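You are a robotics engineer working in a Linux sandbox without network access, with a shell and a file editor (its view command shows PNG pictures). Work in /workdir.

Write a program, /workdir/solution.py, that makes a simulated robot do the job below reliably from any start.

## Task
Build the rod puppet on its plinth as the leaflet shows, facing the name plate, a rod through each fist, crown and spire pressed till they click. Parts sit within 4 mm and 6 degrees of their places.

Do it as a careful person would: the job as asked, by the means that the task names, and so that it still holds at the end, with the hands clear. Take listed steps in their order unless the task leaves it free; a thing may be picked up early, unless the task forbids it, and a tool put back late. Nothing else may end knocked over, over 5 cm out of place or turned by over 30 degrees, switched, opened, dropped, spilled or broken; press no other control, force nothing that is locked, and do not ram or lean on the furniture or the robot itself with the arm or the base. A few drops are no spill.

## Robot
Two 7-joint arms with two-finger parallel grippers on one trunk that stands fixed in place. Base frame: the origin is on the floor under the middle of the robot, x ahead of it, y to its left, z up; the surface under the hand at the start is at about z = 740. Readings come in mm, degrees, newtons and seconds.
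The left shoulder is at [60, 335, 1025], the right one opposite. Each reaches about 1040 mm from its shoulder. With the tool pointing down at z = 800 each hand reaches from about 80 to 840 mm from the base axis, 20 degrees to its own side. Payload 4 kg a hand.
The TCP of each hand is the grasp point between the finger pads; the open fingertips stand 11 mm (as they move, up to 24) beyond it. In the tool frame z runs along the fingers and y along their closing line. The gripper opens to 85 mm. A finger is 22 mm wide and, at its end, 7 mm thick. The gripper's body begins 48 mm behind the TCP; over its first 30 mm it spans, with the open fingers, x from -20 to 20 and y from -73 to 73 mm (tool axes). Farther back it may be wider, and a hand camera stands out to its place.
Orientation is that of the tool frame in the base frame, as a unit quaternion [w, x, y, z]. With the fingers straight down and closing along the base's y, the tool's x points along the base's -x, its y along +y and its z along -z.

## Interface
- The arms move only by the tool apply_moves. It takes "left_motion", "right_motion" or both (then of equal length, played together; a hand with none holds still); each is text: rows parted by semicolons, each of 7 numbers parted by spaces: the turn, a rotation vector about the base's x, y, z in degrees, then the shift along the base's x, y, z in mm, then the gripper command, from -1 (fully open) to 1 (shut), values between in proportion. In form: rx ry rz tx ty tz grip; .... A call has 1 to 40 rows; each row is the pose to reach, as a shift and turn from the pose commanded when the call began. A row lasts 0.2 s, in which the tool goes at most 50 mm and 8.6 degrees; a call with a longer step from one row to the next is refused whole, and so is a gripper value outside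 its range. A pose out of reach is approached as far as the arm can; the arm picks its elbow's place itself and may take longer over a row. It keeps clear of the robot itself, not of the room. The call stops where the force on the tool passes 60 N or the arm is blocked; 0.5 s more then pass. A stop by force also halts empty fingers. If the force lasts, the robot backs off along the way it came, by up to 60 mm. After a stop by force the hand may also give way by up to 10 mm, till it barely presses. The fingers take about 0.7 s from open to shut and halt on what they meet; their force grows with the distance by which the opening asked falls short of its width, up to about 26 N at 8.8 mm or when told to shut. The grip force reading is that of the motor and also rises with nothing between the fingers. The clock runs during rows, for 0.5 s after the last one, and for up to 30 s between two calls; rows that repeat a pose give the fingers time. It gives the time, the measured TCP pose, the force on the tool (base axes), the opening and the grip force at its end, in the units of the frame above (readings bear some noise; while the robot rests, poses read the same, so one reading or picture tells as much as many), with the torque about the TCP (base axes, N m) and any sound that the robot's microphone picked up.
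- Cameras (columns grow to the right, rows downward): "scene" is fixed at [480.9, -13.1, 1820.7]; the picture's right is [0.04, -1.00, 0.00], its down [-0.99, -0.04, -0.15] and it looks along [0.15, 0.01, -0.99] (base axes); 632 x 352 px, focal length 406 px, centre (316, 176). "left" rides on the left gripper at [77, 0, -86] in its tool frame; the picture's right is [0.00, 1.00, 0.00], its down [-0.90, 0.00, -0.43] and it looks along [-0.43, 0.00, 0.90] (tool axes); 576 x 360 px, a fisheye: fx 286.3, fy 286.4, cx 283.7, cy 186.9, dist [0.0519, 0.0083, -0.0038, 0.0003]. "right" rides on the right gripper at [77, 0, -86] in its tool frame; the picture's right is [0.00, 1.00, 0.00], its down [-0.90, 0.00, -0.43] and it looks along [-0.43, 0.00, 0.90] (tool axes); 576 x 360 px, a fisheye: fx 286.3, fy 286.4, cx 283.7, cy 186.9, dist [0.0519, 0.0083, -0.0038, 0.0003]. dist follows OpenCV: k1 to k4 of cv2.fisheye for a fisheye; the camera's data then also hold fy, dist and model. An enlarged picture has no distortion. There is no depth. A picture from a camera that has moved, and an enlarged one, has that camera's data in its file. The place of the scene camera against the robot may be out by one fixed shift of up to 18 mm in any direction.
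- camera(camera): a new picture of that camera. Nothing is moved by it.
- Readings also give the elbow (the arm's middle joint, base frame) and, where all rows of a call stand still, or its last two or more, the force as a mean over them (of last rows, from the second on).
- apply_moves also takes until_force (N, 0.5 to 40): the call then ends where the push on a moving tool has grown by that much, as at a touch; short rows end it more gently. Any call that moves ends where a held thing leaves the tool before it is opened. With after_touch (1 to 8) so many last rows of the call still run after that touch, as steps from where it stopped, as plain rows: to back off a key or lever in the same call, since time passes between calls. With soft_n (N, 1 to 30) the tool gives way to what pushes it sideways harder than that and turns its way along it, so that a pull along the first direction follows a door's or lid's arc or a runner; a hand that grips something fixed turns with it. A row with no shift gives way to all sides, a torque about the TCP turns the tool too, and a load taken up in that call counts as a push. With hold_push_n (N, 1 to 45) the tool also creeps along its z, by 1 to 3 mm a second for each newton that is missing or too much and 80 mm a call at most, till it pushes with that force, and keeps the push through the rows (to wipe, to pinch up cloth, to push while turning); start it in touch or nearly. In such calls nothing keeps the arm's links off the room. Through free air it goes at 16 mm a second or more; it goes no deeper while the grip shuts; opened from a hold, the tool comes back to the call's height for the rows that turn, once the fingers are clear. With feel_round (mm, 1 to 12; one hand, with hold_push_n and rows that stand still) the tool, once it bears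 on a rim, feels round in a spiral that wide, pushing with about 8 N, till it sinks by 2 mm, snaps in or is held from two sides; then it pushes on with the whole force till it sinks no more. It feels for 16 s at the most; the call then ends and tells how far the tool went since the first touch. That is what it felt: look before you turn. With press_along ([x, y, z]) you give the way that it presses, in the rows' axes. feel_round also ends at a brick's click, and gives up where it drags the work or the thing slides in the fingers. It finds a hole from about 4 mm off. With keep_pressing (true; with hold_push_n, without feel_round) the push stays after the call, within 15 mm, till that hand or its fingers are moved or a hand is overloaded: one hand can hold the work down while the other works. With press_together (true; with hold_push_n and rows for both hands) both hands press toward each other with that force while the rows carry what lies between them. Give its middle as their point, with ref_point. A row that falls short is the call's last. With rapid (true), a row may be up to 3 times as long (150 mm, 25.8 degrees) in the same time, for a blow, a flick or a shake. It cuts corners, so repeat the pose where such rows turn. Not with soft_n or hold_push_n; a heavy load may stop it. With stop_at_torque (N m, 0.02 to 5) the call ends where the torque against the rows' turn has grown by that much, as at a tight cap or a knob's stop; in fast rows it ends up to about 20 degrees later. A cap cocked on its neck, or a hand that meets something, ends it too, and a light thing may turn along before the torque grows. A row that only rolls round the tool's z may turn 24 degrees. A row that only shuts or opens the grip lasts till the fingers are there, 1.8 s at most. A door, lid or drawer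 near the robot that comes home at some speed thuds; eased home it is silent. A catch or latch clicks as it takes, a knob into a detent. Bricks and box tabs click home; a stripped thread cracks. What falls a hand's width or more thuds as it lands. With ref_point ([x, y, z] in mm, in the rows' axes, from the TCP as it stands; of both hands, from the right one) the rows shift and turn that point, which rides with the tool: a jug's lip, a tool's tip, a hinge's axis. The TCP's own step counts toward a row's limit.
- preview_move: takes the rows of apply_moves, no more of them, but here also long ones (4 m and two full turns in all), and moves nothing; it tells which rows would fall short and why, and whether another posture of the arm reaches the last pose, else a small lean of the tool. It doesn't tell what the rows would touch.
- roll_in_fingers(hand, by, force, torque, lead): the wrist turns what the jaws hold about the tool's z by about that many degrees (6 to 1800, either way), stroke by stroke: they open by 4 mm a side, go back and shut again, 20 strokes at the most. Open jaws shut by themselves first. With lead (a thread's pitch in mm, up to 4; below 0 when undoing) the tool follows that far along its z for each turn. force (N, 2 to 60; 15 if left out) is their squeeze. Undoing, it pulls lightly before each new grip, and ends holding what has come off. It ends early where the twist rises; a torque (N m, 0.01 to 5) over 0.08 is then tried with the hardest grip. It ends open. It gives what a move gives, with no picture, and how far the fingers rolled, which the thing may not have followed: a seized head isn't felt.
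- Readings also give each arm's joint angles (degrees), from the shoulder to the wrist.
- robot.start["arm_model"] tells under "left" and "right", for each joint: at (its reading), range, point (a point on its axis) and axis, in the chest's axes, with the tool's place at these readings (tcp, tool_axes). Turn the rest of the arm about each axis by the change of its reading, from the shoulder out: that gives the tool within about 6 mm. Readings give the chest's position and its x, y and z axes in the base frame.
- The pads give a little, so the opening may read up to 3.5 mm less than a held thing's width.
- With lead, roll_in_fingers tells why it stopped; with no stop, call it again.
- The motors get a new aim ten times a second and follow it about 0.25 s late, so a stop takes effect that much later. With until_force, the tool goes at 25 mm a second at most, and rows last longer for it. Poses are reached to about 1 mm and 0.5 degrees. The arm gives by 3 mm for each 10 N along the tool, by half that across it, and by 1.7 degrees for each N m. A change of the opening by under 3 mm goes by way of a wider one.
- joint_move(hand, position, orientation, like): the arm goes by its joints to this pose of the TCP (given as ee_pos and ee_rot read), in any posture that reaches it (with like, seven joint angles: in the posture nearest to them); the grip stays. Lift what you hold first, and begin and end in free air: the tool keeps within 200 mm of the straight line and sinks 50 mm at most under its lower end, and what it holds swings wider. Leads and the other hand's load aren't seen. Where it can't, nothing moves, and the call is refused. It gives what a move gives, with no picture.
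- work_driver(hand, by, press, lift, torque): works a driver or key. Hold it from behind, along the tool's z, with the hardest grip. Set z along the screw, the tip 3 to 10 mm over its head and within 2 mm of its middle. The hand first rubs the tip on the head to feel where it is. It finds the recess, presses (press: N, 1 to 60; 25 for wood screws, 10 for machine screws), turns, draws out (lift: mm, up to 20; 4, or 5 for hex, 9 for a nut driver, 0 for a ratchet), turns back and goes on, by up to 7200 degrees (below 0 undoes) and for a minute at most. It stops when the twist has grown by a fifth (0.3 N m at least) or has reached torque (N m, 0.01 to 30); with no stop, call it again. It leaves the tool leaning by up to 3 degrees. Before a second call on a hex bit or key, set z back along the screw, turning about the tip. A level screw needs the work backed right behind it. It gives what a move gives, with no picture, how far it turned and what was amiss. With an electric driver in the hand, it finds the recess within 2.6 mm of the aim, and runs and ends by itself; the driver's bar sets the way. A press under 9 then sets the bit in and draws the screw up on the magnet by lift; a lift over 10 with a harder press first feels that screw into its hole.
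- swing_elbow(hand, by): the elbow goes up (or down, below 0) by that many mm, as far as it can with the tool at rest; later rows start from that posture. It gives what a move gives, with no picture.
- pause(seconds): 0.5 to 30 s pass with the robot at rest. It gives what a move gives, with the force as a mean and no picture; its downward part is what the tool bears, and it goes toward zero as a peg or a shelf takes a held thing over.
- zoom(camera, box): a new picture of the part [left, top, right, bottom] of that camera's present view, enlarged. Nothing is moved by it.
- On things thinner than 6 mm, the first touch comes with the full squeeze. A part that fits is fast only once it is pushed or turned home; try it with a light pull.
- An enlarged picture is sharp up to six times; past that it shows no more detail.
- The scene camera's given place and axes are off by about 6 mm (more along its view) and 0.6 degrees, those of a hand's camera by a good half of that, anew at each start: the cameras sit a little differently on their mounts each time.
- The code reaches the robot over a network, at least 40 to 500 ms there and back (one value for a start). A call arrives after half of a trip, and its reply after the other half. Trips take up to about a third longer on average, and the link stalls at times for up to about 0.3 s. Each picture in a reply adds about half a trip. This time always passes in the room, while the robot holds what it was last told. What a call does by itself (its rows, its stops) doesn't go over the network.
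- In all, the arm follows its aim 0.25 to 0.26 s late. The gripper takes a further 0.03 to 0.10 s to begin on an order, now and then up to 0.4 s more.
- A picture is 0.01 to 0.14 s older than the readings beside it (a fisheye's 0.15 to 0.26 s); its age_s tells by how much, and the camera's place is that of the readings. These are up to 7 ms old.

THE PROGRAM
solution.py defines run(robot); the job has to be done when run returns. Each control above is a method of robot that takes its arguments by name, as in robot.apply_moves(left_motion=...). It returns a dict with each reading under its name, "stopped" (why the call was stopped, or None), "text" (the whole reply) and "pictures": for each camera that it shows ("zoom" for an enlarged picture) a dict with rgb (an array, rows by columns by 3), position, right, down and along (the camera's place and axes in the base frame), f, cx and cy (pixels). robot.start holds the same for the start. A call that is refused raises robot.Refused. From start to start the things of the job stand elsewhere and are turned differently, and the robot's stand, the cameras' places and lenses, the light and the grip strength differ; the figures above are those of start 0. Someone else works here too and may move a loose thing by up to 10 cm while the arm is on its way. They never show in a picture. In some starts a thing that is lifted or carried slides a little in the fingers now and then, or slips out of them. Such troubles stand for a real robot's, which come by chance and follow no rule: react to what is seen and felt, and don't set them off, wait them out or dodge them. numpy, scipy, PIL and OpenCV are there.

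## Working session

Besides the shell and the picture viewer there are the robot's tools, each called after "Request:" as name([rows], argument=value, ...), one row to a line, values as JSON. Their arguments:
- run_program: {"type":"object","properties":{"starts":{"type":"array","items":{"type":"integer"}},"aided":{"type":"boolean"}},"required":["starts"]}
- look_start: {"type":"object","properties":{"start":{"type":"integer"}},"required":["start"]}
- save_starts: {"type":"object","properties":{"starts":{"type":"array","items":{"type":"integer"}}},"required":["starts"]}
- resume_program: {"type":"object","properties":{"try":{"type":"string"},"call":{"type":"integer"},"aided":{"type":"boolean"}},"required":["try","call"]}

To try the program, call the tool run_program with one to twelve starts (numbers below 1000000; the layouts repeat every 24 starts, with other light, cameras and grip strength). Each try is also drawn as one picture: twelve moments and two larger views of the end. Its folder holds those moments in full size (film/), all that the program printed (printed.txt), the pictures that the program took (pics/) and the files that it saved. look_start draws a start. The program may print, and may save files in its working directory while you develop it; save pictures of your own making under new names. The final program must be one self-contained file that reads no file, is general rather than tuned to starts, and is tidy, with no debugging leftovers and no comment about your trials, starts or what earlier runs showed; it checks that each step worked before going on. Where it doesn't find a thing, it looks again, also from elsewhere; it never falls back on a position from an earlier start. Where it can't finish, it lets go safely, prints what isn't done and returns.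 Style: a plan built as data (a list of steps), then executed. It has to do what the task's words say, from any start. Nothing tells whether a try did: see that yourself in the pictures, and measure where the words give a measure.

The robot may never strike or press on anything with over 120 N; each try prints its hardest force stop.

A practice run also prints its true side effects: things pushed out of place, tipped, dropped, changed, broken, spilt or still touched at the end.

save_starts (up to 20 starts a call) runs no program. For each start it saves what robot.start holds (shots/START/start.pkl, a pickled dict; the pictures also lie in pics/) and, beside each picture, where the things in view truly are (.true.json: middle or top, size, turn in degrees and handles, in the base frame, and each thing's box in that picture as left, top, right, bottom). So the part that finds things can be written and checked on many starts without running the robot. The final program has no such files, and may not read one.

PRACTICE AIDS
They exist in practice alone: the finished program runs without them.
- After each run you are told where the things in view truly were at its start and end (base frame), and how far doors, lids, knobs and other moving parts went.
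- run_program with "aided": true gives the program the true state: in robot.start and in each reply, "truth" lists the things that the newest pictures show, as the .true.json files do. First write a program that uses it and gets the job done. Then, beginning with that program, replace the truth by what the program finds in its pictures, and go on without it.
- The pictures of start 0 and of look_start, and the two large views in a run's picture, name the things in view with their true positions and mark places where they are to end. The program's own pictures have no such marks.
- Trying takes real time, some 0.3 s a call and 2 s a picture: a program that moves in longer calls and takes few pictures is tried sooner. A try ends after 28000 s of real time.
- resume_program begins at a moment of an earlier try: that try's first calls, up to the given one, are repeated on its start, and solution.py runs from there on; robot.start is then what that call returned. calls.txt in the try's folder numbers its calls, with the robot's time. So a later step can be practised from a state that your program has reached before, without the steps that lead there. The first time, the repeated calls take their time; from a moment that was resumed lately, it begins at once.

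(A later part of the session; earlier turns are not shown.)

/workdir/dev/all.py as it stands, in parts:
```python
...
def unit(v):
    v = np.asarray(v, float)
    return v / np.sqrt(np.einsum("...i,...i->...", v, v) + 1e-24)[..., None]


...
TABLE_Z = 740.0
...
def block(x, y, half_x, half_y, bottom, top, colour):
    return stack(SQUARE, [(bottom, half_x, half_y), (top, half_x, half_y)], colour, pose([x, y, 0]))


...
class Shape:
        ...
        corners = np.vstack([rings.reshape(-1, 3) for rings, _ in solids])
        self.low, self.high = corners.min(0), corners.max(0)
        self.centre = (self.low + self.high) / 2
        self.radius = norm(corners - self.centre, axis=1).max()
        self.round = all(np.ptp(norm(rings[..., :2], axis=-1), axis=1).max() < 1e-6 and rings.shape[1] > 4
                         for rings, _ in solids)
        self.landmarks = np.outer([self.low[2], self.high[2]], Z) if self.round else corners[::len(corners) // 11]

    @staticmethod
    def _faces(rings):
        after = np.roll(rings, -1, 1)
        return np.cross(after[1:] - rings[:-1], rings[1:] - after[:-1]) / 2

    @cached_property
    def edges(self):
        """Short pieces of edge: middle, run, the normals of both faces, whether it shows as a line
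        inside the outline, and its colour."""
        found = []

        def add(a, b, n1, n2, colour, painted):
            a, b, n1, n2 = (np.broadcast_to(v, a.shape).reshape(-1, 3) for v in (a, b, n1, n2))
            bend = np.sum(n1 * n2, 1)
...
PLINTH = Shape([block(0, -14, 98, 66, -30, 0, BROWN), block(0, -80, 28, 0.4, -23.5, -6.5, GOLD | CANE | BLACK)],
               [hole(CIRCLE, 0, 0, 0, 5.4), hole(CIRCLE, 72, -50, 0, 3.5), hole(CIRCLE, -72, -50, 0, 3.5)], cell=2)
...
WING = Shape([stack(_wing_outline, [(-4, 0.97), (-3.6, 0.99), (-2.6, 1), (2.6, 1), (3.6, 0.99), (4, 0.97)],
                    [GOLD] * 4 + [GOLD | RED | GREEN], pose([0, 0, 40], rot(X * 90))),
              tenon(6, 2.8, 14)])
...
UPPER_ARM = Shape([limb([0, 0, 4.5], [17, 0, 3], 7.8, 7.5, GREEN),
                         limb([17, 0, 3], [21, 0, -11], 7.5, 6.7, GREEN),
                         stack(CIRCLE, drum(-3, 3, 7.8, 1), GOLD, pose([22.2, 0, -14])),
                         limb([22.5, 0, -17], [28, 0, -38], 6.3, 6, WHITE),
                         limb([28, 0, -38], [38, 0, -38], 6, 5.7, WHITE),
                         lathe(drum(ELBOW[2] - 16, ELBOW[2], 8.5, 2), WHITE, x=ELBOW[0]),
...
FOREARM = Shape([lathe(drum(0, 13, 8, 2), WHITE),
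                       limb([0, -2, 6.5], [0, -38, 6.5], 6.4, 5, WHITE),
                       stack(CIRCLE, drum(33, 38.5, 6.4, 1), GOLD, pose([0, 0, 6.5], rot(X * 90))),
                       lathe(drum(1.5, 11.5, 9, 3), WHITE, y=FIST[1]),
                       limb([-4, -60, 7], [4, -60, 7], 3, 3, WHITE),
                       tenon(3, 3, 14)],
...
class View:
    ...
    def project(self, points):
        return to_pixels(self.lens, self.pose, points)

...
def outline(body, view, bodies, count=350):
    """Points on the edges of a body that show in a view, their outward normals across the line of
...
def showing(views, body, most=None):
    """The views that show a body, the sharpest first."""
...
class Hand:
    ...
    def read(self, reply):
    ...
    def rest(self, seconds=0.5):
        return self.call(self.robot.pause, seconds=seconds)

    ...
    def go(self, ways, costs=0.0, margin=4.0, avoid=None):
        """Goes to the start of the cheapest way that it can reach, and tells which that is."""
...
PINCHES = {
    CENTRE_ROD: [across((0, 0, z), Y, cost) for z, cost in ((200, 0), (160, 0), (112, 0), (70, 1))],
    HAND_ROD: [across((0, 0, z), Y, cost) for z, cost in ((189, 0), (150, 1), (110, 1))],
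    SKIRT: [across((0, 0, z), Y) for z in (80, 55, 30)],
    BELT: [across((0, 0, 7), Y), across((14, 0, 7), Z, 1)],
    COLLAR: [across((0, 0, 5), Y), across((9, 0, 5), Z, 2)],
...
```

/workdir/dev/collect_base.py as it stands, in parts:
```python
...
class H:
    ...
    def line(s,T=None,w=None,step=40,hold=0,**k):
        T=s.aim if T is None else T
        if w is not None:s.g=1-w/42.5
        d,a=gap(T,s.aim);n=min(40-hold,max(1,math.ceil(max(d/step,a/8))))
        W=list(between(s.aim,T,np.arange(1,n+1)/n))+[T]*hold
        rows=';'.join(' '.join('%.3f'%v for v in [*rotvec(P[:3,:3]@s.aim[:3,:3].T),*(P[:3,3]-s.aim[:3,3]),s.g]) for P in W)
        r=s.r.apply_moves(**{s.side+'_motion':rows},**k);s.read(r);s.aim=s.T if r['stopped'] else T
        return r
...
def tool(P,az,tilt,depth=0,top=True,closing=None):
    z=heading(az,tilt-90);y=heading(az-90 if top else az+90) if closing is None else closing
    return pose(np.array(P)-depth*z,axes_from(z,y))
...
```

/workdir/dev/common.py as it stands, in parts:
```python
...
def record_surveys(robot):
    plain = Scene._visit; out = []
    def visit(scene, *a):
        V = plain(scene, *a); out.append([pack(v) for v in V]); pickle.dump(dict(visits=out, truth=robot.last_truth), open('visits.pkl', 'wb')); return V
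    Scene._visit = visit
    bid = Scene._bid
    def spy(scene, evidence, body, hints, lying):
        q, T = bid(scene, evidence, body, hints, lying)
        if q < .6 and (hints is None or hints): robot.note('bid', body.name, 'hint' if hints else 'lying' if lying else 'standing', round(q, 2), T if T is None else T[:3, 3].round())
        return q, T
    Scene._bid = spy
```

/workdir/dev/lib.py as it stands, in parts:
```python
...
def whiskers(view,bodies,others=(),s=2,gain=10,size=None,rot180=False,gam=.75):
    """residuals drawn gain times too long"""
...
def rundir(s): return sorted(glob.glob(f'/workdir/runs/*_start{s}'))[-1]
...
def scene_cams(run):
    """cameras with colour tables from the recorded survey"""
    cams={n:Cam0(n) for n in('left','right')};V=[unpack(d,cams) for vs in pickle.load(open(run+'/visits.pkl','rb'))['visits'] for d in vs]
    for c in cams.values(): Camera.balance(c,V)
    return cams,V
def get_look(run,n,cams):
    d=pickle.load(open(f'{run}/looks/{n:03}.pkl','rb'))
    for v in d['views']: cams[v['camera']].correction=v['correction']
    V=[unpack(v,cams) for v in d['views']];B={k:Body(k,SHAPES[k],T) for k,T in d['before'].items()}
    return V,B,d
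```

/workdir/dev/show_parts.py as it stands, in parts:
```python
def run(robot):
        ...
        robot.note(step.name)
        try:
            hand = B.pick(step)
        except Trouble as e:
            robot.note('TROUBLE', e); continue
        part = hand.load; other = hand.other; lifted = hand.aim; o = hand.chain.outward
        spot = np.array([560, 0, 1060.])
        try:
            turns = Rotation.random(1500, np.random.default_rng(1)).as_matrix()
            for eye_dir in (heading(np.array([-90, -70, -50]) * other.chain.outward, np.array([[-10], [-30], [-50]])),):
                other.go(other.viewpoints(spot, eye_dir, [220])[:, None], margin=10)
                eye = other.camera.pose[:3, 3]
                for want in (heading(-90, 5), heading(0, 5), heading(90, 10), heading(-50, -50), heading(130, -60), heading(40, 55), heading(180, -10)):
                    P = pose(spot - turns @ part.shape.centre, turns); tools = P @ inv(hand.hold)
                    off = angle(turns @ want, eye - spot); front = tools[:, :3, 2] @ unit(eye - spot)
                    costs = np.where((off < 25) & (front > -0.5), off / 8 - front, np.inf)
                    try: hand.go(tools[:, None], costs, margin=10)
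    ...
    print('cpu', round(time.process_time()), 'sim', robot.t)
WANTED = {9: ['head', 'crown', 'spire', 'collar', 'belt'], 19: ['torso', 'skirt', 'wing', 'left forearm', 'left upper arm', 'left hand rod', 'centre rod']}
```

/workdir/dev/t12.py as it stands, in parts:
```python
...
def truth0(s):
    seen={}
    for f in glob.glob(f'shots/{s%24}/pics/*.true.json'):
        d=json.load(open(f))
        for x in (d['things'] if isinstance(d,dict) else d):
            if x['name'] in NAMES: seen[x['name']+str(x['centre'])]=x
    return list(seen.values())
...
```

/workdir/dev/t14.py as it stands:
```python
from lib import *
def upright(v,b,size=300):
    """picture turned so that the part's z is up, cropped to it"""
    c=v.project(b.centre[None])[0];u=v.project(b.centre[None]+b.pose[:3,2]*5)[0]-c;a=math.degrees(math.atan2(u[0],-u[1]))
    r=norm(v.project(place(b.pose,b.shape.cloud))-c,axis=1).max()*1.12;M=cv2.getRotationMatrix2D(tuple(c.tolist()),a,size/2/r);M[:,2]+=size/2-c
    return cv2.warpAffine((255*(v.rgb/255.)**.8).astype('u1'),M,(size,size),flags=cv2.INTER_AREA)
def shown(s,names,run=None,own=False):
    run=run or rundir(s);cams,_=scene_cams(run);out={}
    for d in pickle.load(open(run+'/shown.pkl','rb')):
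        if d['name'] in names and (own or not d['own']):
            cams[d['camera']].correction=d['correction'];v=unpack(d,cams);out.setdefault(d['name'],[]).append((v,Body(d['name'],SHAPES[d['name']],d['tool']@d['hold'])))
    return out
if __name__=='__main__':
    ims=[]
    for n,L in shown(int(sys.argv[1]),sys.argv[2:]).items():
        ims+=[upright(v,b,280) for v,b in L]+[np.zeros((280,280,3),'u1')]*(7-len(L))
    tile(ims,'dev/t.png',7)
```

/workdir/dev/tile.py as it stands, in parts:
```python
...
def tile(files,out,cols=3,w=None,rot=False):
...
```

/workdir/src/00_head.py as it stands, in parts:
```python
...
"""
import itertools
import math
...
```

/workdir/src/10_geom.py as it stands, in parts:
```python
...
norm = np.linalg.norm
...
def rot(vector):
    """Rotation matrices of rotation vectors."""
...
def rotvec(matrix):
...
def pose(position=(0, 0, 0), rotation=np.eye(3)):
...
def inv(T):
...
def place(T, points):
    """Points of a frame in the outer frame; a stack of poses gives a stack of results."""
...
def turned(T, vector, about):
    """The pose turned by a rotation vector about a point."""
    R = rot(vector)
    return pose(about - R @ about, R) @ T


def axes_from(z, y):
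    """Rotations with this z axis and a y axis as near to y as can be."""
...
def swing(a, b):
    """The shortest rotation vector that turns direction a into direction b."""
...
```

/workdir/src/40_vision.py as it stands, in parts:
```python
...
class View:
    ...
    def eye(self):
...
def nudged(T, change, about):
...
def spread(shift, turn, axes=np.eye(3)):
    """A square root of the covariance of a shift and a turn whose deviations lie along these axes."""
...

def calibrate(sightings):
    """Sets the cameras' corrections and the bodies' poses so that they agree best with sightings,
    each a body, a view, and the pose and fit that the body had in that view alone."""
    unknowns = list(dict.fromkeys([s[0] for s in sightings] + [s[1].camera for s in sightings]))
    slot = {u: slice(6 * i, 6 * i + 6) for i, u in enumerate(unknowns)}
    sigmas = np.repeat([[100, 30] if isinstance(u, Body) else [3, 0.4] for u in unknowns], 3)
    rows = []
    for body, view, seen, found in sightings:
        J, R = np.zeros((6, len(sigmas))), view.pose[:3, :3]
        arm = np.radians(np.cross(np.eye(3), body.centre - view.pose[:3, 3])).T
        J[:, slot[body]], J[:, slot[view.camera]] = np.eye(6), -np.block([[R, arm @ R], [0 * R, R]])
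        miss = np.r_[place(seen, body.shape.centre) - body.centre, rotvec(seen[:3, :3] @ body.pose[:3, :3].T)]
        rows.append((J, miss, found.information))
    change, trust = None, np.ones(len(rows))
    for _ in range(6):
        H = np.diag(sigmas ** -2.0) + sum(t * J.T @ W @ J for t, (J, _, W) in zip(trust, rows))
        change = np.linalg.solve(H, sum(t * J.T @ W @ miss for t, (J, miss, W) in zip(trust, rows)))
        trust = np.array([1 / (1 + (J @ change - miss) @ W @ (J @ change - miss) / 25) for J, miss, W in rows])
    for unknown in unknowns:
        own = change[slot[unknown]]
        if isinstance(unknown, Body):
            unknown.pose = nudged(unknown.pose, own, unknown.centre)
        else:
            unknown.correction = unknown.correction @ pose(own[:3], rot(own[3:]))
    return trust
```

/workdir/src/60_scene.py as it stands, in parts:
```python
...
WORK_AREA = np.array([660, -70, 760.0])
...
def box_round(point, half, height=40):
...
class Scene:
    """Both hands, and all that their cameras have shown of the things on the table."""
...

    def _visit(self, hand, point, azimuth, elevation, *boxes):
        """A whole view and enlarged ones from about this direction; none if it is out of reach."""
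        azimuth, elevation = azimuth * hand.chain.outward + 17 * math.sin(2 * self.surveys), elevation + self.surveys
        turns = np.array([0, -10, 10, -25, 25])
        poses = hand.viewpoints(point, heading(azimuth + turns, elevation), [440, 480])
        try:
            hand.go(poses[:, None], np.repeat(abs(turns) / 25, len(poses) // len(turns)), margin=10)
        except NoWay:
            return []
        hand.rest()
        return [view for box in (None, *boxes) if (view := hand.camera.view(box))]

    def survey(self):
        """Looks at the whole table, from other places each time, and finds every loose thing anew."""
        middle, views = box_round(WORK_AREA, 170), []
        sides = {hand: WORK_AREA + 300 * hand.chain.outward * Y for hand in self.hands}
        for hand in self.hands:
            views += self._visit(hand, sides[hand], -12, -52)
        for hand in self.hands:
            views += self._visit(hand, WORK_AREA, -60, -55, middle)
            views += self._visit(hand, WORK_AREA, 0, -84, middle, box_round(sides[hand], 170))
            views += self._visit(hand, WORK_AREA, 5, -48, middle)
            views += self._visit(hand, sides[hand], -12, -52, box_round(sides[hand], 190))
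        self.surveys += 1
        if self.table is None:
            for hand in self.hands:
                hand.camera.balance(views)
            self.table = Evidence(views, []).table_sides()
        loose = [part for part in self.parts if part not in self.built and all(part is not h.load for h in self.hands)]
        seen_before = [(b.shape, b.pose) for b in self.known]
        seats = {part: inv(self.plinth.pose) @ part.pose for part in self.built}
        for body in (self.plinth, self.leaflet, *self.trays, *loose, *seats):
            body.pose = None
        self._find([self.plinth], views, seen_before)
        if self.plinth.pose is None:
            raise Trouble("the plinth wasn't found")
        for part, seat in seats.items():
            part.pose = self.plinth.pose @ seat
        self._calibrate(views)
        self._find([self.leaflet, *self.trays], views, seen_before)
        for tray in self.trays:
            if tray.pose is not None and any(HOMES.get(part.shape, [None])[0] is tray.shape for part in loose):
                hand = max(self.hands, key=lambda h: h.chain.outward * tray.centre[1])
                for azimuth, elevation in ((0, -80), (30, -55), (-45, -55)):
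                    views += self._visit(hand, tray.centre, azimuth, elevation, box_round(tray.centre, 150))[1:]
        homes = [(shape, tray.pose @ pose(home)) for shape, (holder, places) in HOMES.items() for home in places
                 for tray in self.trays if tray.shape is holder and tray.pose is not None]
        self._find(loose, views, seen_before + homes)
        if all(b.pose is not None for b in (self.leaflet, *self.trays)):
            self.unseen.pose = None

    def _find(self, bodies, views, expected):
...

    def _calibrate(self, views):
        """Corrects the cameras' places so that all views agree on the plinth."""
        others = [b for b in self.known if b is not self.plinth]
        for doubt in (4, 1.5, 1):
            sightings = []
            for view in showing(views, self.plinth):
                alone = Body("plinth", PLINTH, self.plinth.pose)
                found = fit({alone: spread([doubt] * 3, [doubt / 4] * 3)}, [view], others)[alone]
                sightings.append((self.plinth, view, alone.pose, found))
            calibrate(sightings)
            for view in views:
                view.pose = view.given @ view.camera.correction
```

View /workdir/dev/t.png

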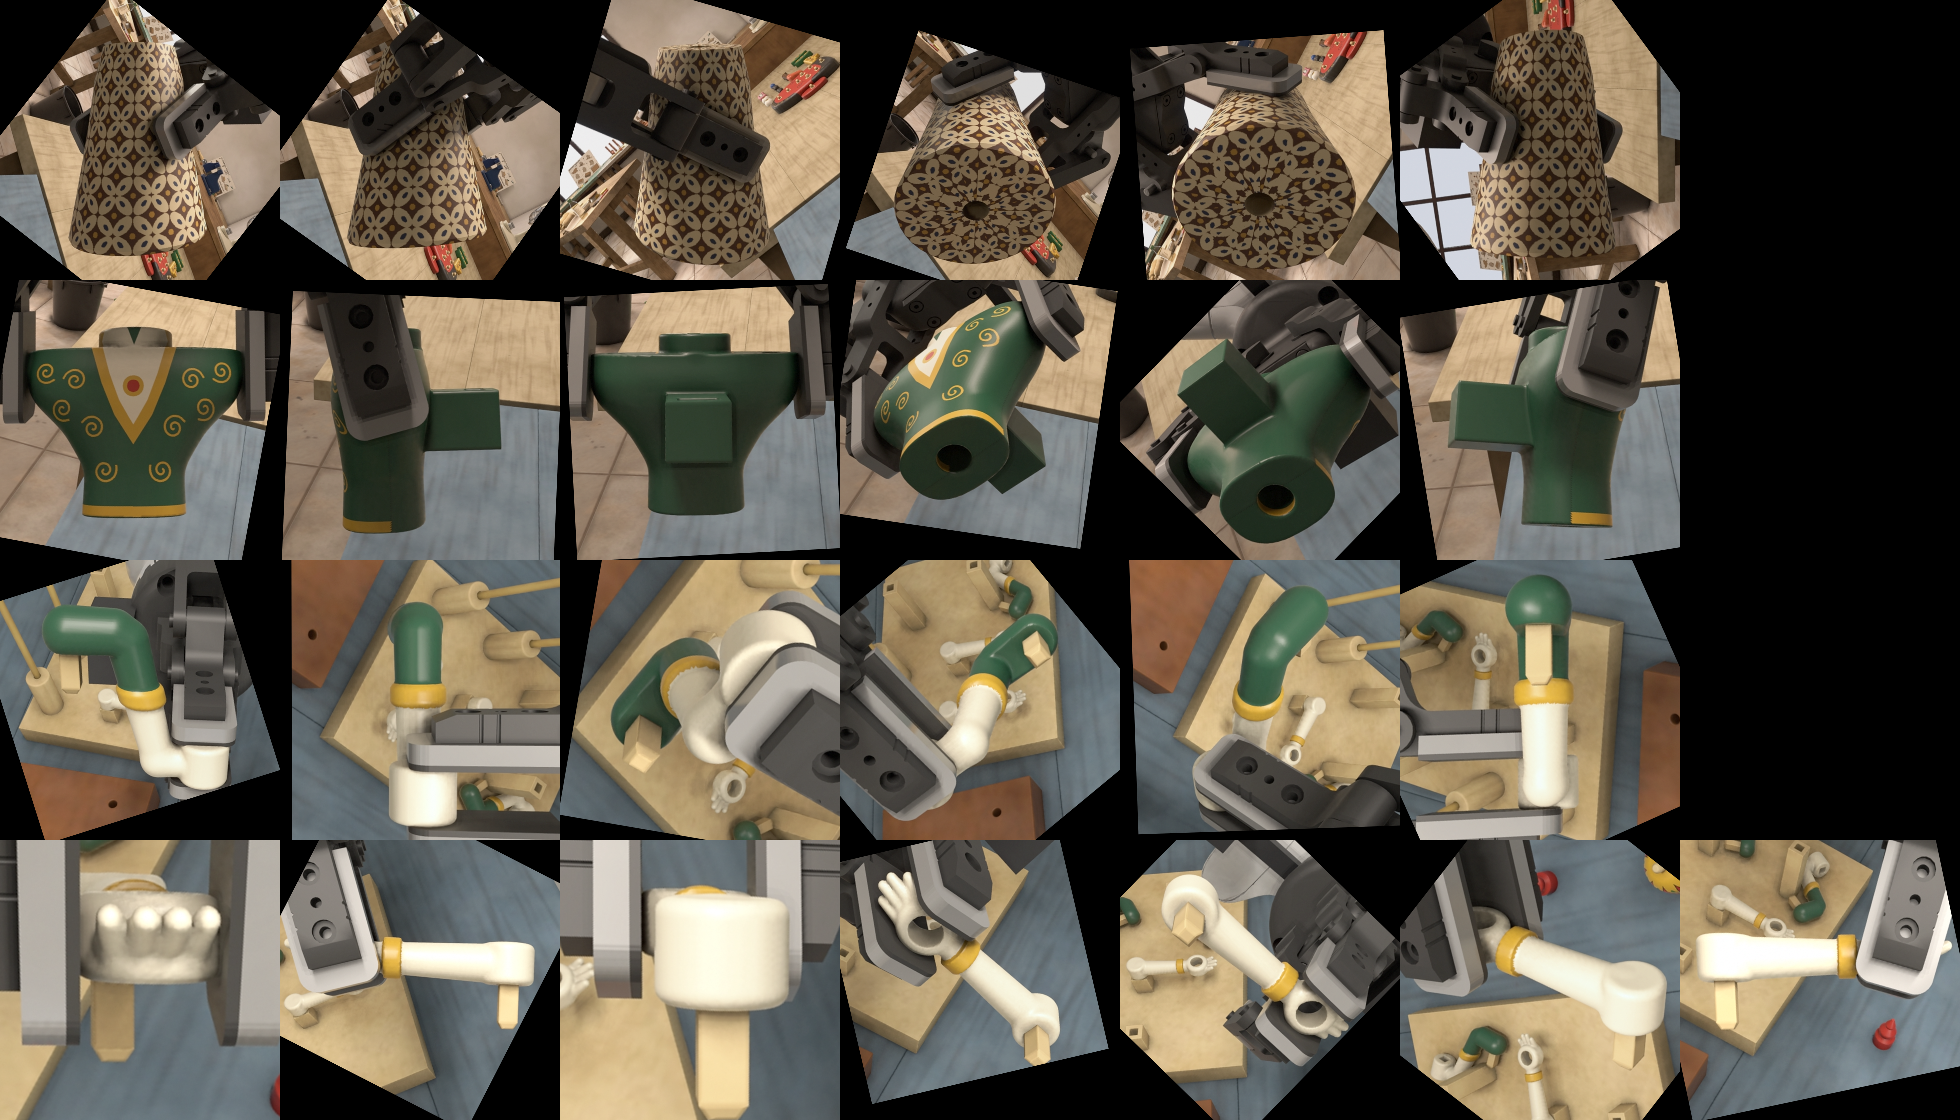

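```bash
cd /workdir && python3 - <<'EOF'
p='/workdir/src/40_vision.py';s=open(p).read()
a=s.index('def calibrate(')
s=s[:a]+'''def calibrate(body, sightings):
    """Sets the cameras' corrections and the pose of a level body so that they agree best with
    sightings, each a view and the pose and fit that the body had in that view alone."""
    cameras = list(dict.fromkeys(view.camera for view, _, _ in sightings))
    sigmas = np.r_[100, 100, 1.5, 0.1, 0.1, 30, np.tile(np.repeat([4, 0.5], 3), len(cameras))]
    prior = np.r_[0, 0, TABLE_Z - body.shape.low[2] - body.pose[2, 3], swing(body.pose[:3, 2], Z), np.concatenate(
        [np.r_[-c.correction[:3, 3], -rotvec(c.correction[:3, :3])] for c in cameras])]
    rows = []
    for view, seen, found in sightings:
        J, R, sight = np.zeros((6, len(sigmas))), view.pose[:3, :3], body.centre - view.eye
        arm, k = np.radians(np.cross(np.eye(3), sight)).T, 6 + 6 * cameras.index(view.camera)
        J[:, :6], J[:, k:k + 6] = np.eye(6), -np.block([[R, arm @ R], [0 * R, R]])
        miss = np.r_[place(seen, body.shape.centre) - body.centre, rotvec(seen[:3, :3] @ body.pose[:3, :3].T)]
        bias = spread(norm(sight) * np.array([5e-4, 5e-4, 3e-3]), [0.4, 0.4, 0.06], axes_from(sight, R[:, 1]))
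        rows.append((J, miss, np.linalg.inv(np.linalg.inv(found.information) + bias @ bias.T)))
    change, trust = None, np.ones(len(rows))
    for _ in range(6):
        H = np.diag(sigmas ** -2.0) + sum(t * J.T @ W @ J for t, (J, _, W) in zip(trust, rows))
        change = np.linalg.solve(H, prior / sigmas ** 2 + sum(t * J.T @ W @ miss for t, (J, miss, W) in zip(trust, rows)))
        trust = np.array([1 / (1 + (J @ change - miss) @ W @ (J @ change - miss) / 12) for J, miss, W in rows])
    body.pose = nudged(body.pose, change[:6], body.centre)
    for camera, own in zip(cameras, change[6:].reshape(-1, 6)):
        camera.correction = camera.correction @ pose(own[:3], rot(own[3:]))
'''
open(p,'w').write(s)
p='/workdir/src/60_scene.py';s=open(p).read()
s=s.replace('''                sightings.append((self.plinth, view, alone.pose, found))
            calibrate(sightings)''','''                sightings.append((view, alone.pose, found))
            calibrate(self.plinth, sightings)''')
s=s.replace('''        self._calibrate(views)
''','''        if self.unseen.pose is not None:
            self._calibrate(views, (4, 1.5))
''')
s=s.replace('''        if all(b.pose is not None for b in (self.leaflet, *self.trays)):
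            self.unseen.pose = None
''','''        if self.unseen.pose is not None and all(b.pose is not None for b in (self.leaflet, *self.trays)):
            self.unseen.pose = None
            self._calibrate(views + self._close_ups(), (2.5, 1))

    def _close_ups(self):
        """Near views of the plinth from both hands, each turned another way."""
        views, top = [], place(self.plinth.pose, PLINTH.cloud)
        for hand in self.hands:
            point = self.plinth.pose[:3, 3]
            views += self._visit(hand, point, 0, -82, top, distance=210)[1:]
            with contextlib.suppress(NoWay):
                hand.go(turned(hand.tool, np.outer([100, -100, 70, -70], Z), point)[:, None], [0, 0, 2, 2], margin=15)
                views += self._pictures(hand, top)
            views += self._visit(hand, point, -45, -50, top, distance=220)[1:]
            self._visit(hand, WORK_AREA + 300 * hand.chain.outward * Y, -12, -52)
        return views
''')
s=s.replace('''    def _calibrate(self, views):''','''    def _calibrate(self, views, doubts):''').replace('for doubt in (4, 1.5, 1):','for doubt in doubts:')
s=s.replace('''    def _visit(self, hand, point, azimuth, elevation, *boxes):''','''    @staticmethod
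    def _pictures(hand, *boxes):
        hand.rest()
        return [view for box in boxes if (view := hand.camera.view(box))]

    def _visit(self, hand, point, azimuth, elevation, *boxes, distance=440):''')
s=s.replace('[440, 480])','[distance, distance + 40])').replace('''        hand.rest()
        return [view for box in (None, *boxes) if (view := hand.camera.view(box))]
''','''        return self._pictures(hand, *boxes)
''')
s=s.replace('"""A whole view and enlarged ones from about this direction; none if it is out of reach."""','"""Views from about this direction, whole (None) or enlarged; none if it is out of reach."""')
s=s.replace("views += self._visit(hand, sides[hand], -12, -52)\n","views += self._visit(hand, sides[hand], -12, -52, None)\n")
s=s.replace("-60, -55, middle)","-60, -55, None, middle)").replace("0, -84, middle,","0, -84, None, middle,").replace("5, -48, middle)","5, -48, None, middle)")
s=s.replace("box_round(tray.centre, 150))[1:]","box_round(tray.centre, 150))").replace("distance=210)[1:]","distance=210)").replace("distance=220)[1:]","distance=220)")
open(p,'w').write(s)
p='/workdir/src/10_geom.py';s=open(p).read()
s=s.replace("return pose(about - R @ about, R) @ T","return pose(about - R @ about, R) @ T")
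open(p,'w').write(s)
p='/workdir/src/00_head.py';s=open(p).read()
s=s.replace("import itertools","import contextlib\nimport itertools")
open(p,'w').write(s)
p='/workdir/dev/common.py';s=open(p).read()
s=s.replace('''    plain = Scene._visit; out = []
    def visit(scene, *a):
        V = plain(scene, *a); out''','''    plain = Scene._pictures; out = []
    def visit(*a):
        V = plain(*a); out''').replace("Scene._visit = visit","Scene._pictures = staticmethod(visit)")
open(p,'w').write(s)
p='/workdir/dev/show_parts.py';s=open(p).read()
s=s.replace("            turns = Rotation.random","            hand.go(pose([480, 250 * o, 1100], hand.tool[:3, :3])[None, None], margin=10) if abs(hand.tool[1, 3]) < 200 else None\n            turns = Rotation.random")
s=s.replace("WANTED = {9: ['head', 'crown', 'spire', 'collar', 'belt'], 19: ['torso', 'skirt', 'wing', 'left forearm', 'left upper arm', 'left hand rod', 'centre rod']}",
"WANTED = {9: ['head', 'crown', 'spire'], 5: ['wing', 'left upper arm', 'left forearm']}\nSEEN_WELL = 0.4\nPINCHES[WING] = PINCHES[WING][1:]\nPINCHES[FOREARM] = PINCHES[FOREARM][1:2]\nPINCHES[UPPER_ARM] = PINCHES[UPPER_ARM][:2]")
open(p,'w').write(s)
EOF
dev/build.sh dev/common.py dev/show_parts.py; cat > dev/t15.py <<'EOF'
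from t14 import *
run=rundir(19);cams,_=scene_cams(run);V,B,d=get_look(run,4,cams);B['wing'].pose=d['after']['wing']
ims=[whiskers(v,[B['wing']],list(B.values()),gain=0,size=560) for v in V]
tile(ims,'dev/t.png',3)
for s in range(24):
    import t12;w=[x for x in t12.truth0(s) if 'wing' in x['name']];print(s,w and (w[0]['centre'][:2],w[0]['yaw']),end='; ')
EOF
python3 dev/t15.py
```

```text
1815 solution.py
0 ([894.0, 210.0], -102.0); 1 ([886.0, 264.0], -121.0); 2 ([884.0, 298.0], -98.0); 3 ([870.0, 265.0], -106.0); 4 ([847.0, 256.0], -96.0); 5 ([819.0, 297.0], -70.0); 6 ([828.0, 309.0], -74.0); 7 ([800.0, 308.0], -106.0); 8 ([831.0, 286.0], -97.0); 9 ([853.0, 262.0], -103.0); 10 ([806.0, 295.0], -103.0); 11 ([837.0, 245.0], -103.0); 12 ([823.0, 206.0], -99.0); 13 ([866.0, 261.0], -124.0); 14 ([852.0, 201.0], -115.0); 15 ([844.0, 171.0], -100.0); 16 ([842.0, 195.0], -105.0); 17 ([777.0, 311.0], -74.0); 18 ([805.0, 298.0], -113.0); 19 ([847.0, 312.0], -91.0); 20 ([844.0, 309.0], -73.0); 21 ([803.0, 291.0], -69.0); 22 ([846.0, 178.0], -120.0); 23 ([811.0, 261.0], -77.0); 
```

View /workdir/dev/t.png

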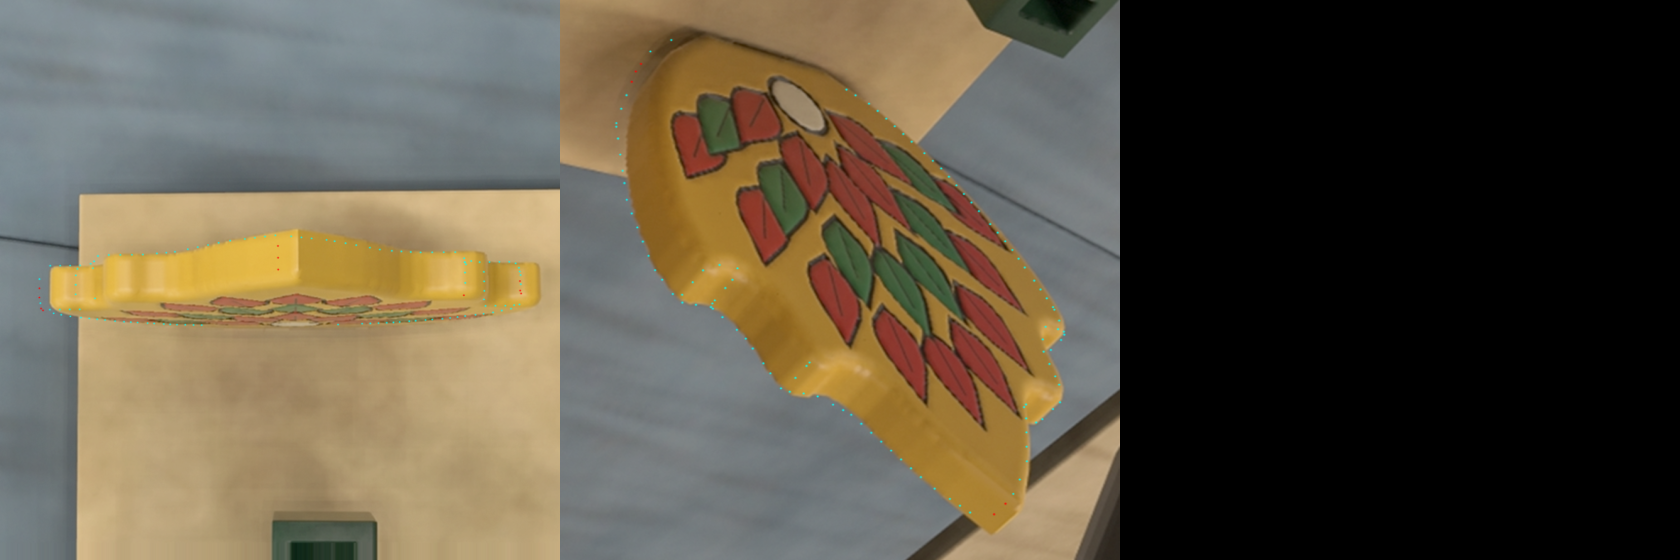

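```bash
cd /workdir && cat >> dev/lib.py <<'EOF'
def rectify(view,T,u=X,v=Z,o=(0,0,0),box=(-50,50,-16,96),k=7,grid=10,body=None,gam=.8):
    """the view on a plane of a frame, with a mm grid"""
    a,b=np.meshgrid(np.arange(box[0],box[1],1/k),np.arange(box[3],box[2],-1/k));P=place(T,(np.array(o)+a[...,None]*u+b[...,None]*v).reshape(-1,3))
    im=cv2.remap((255*(view.rgb/255.)**gam).astype('u1'),view.project(P).reshape(*a.shape,2).astype('f4'),None,cv2.INTER_CUBIC);g=im.copy()
    for x in range(-300,300,grid):
        c=int((x-box[0])*k);cv2.line(g,(c,0),(c,9999),(255,255,255),1);cv2.putText(im,str(x),(c+2,12),0,.4,(255,0,255))
        c=int((box[3]-x)*k);cv2.line(g,(0,c),(9999,c),(255,255,255),1);cv2.putText(im,str(x),(2,c-2),0,.4,(255,0,255))
    im=cv2.addWeighted(im,.75,g,.25,0)
    if body is not None:
        P=outline(body,view,[body])[0];e=place(inv(T),view.eye)-o;P=place(inv(T),P)-o;n=np.cross(u,v);P=e+(P-e)*((e@n)/((e-P)@n))[:,None]
        for x,y in zip((P@u-box[0])*k,(box[3]-P@v)*k): cv2.circle(im,(int(x*16),int(y*16)),16,(0,255,255),-1,cv2.LINE_AA,4)
    return im
EOF
cat > dev/t15.py <<'EOF'
from t14 import *
run=rundir(19);cams,SV=scene_cams(run);V,B,d=get_look(run,4,cams);w=B['wing'];w.pose=d['after']['wing']
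for v in SV: v.pose=v.given@v.camera.correction
c=sorted(showing(SV,w,8),key=lambda v:unit(v.eye-w.centre)@w.pose[:3,1])
tile([rectify(v,w.pose,o=(0,-4,0),k=6,body=w) for v in (V[1],c[0],c[1])],'dev/t.png',3)
EOF
python3 dev/t15.py
```

```text
(no output)
```

View /workdir/dev/t.png

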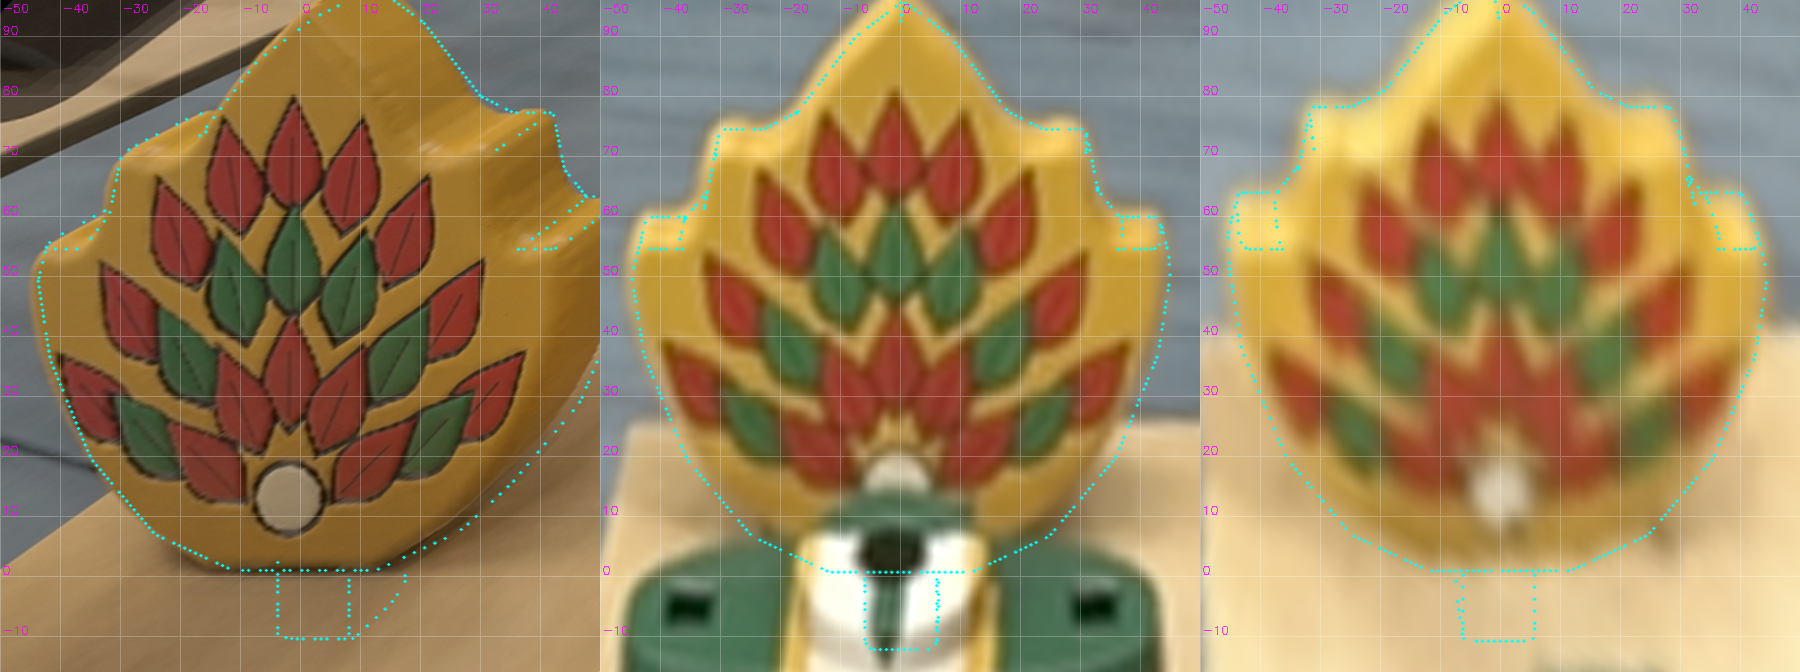

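```bash
cd /workdir; ls; wc -l src/*.py dev/*.py; cat dev/build.sh; ls runs
```

```text
__pycache__
dev
pics
runs
shots
solution.py
src
start0
    21 src/00_head.py
    85 src/10_geom.py
   156 src/20_shapes.py
    88 src/25_models.py
    76 src/30_kin.py
   357 src/40_vision.py
   147 src/45_search.py
    71 src/50_room.py
   248 src/55_hand.py
   161 src/60_scene.py
   139 src/65_grasps.py
    36 src/90_plan.py
   123 src/95_work.py
  1708 dev/all.py
    55 dev/base.py
    50 dev/collect_base.py
    32 dev/collect_survey.py
    58 dev/common.py
    21 dev/fake.py
    10 dev/kin_test.py
    98 dev/lib.py
    16 dev/m1.py
     5 dev/m2.py
    17 dev/mont.py
    16 dev/ortho.py
    26 dev/rect.py
    53 dev/refine.py
    49 dev/show_parts.py
    12 dev/showpart.py
    13 dev/t1.py
    16 dev/t10.py
     4 dev/t11.py
    35 dev/t12.py
    13 dev/t13.py
    17 dev/t14.py
     5 dev/t15.py
     6 dev/t2.py
    21 dev/t3.py
    24 dev/t4.py
    18 dev/t5.py
    18 dev/t6.py
    21 dev/t7.py
    13 dev/t8.py
    25 dev/t9.py
    15 dev/tile.py
  4198 total
#!/bin/bash
# usage: dev/build.sh [tail.py ...]
cd /workdir; cat src/*.py "$@" > solution.py; python3 -m py_compile solution.py && wc -l solution.py
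002_start1
004_start0
005_start0
006_start2
007_start2
008_start2
008_start3
008_start4
008_start5
009_start11
009_start19
009_start2
009_start23
009_start8
009_start9
010_start15
010_start19
011_start0
011_start10
011_start12
011_start14
011_start17
011_start3
011_start9
012_start19
012_start9
013_start19
013_start9
014_start19
014_start9
```

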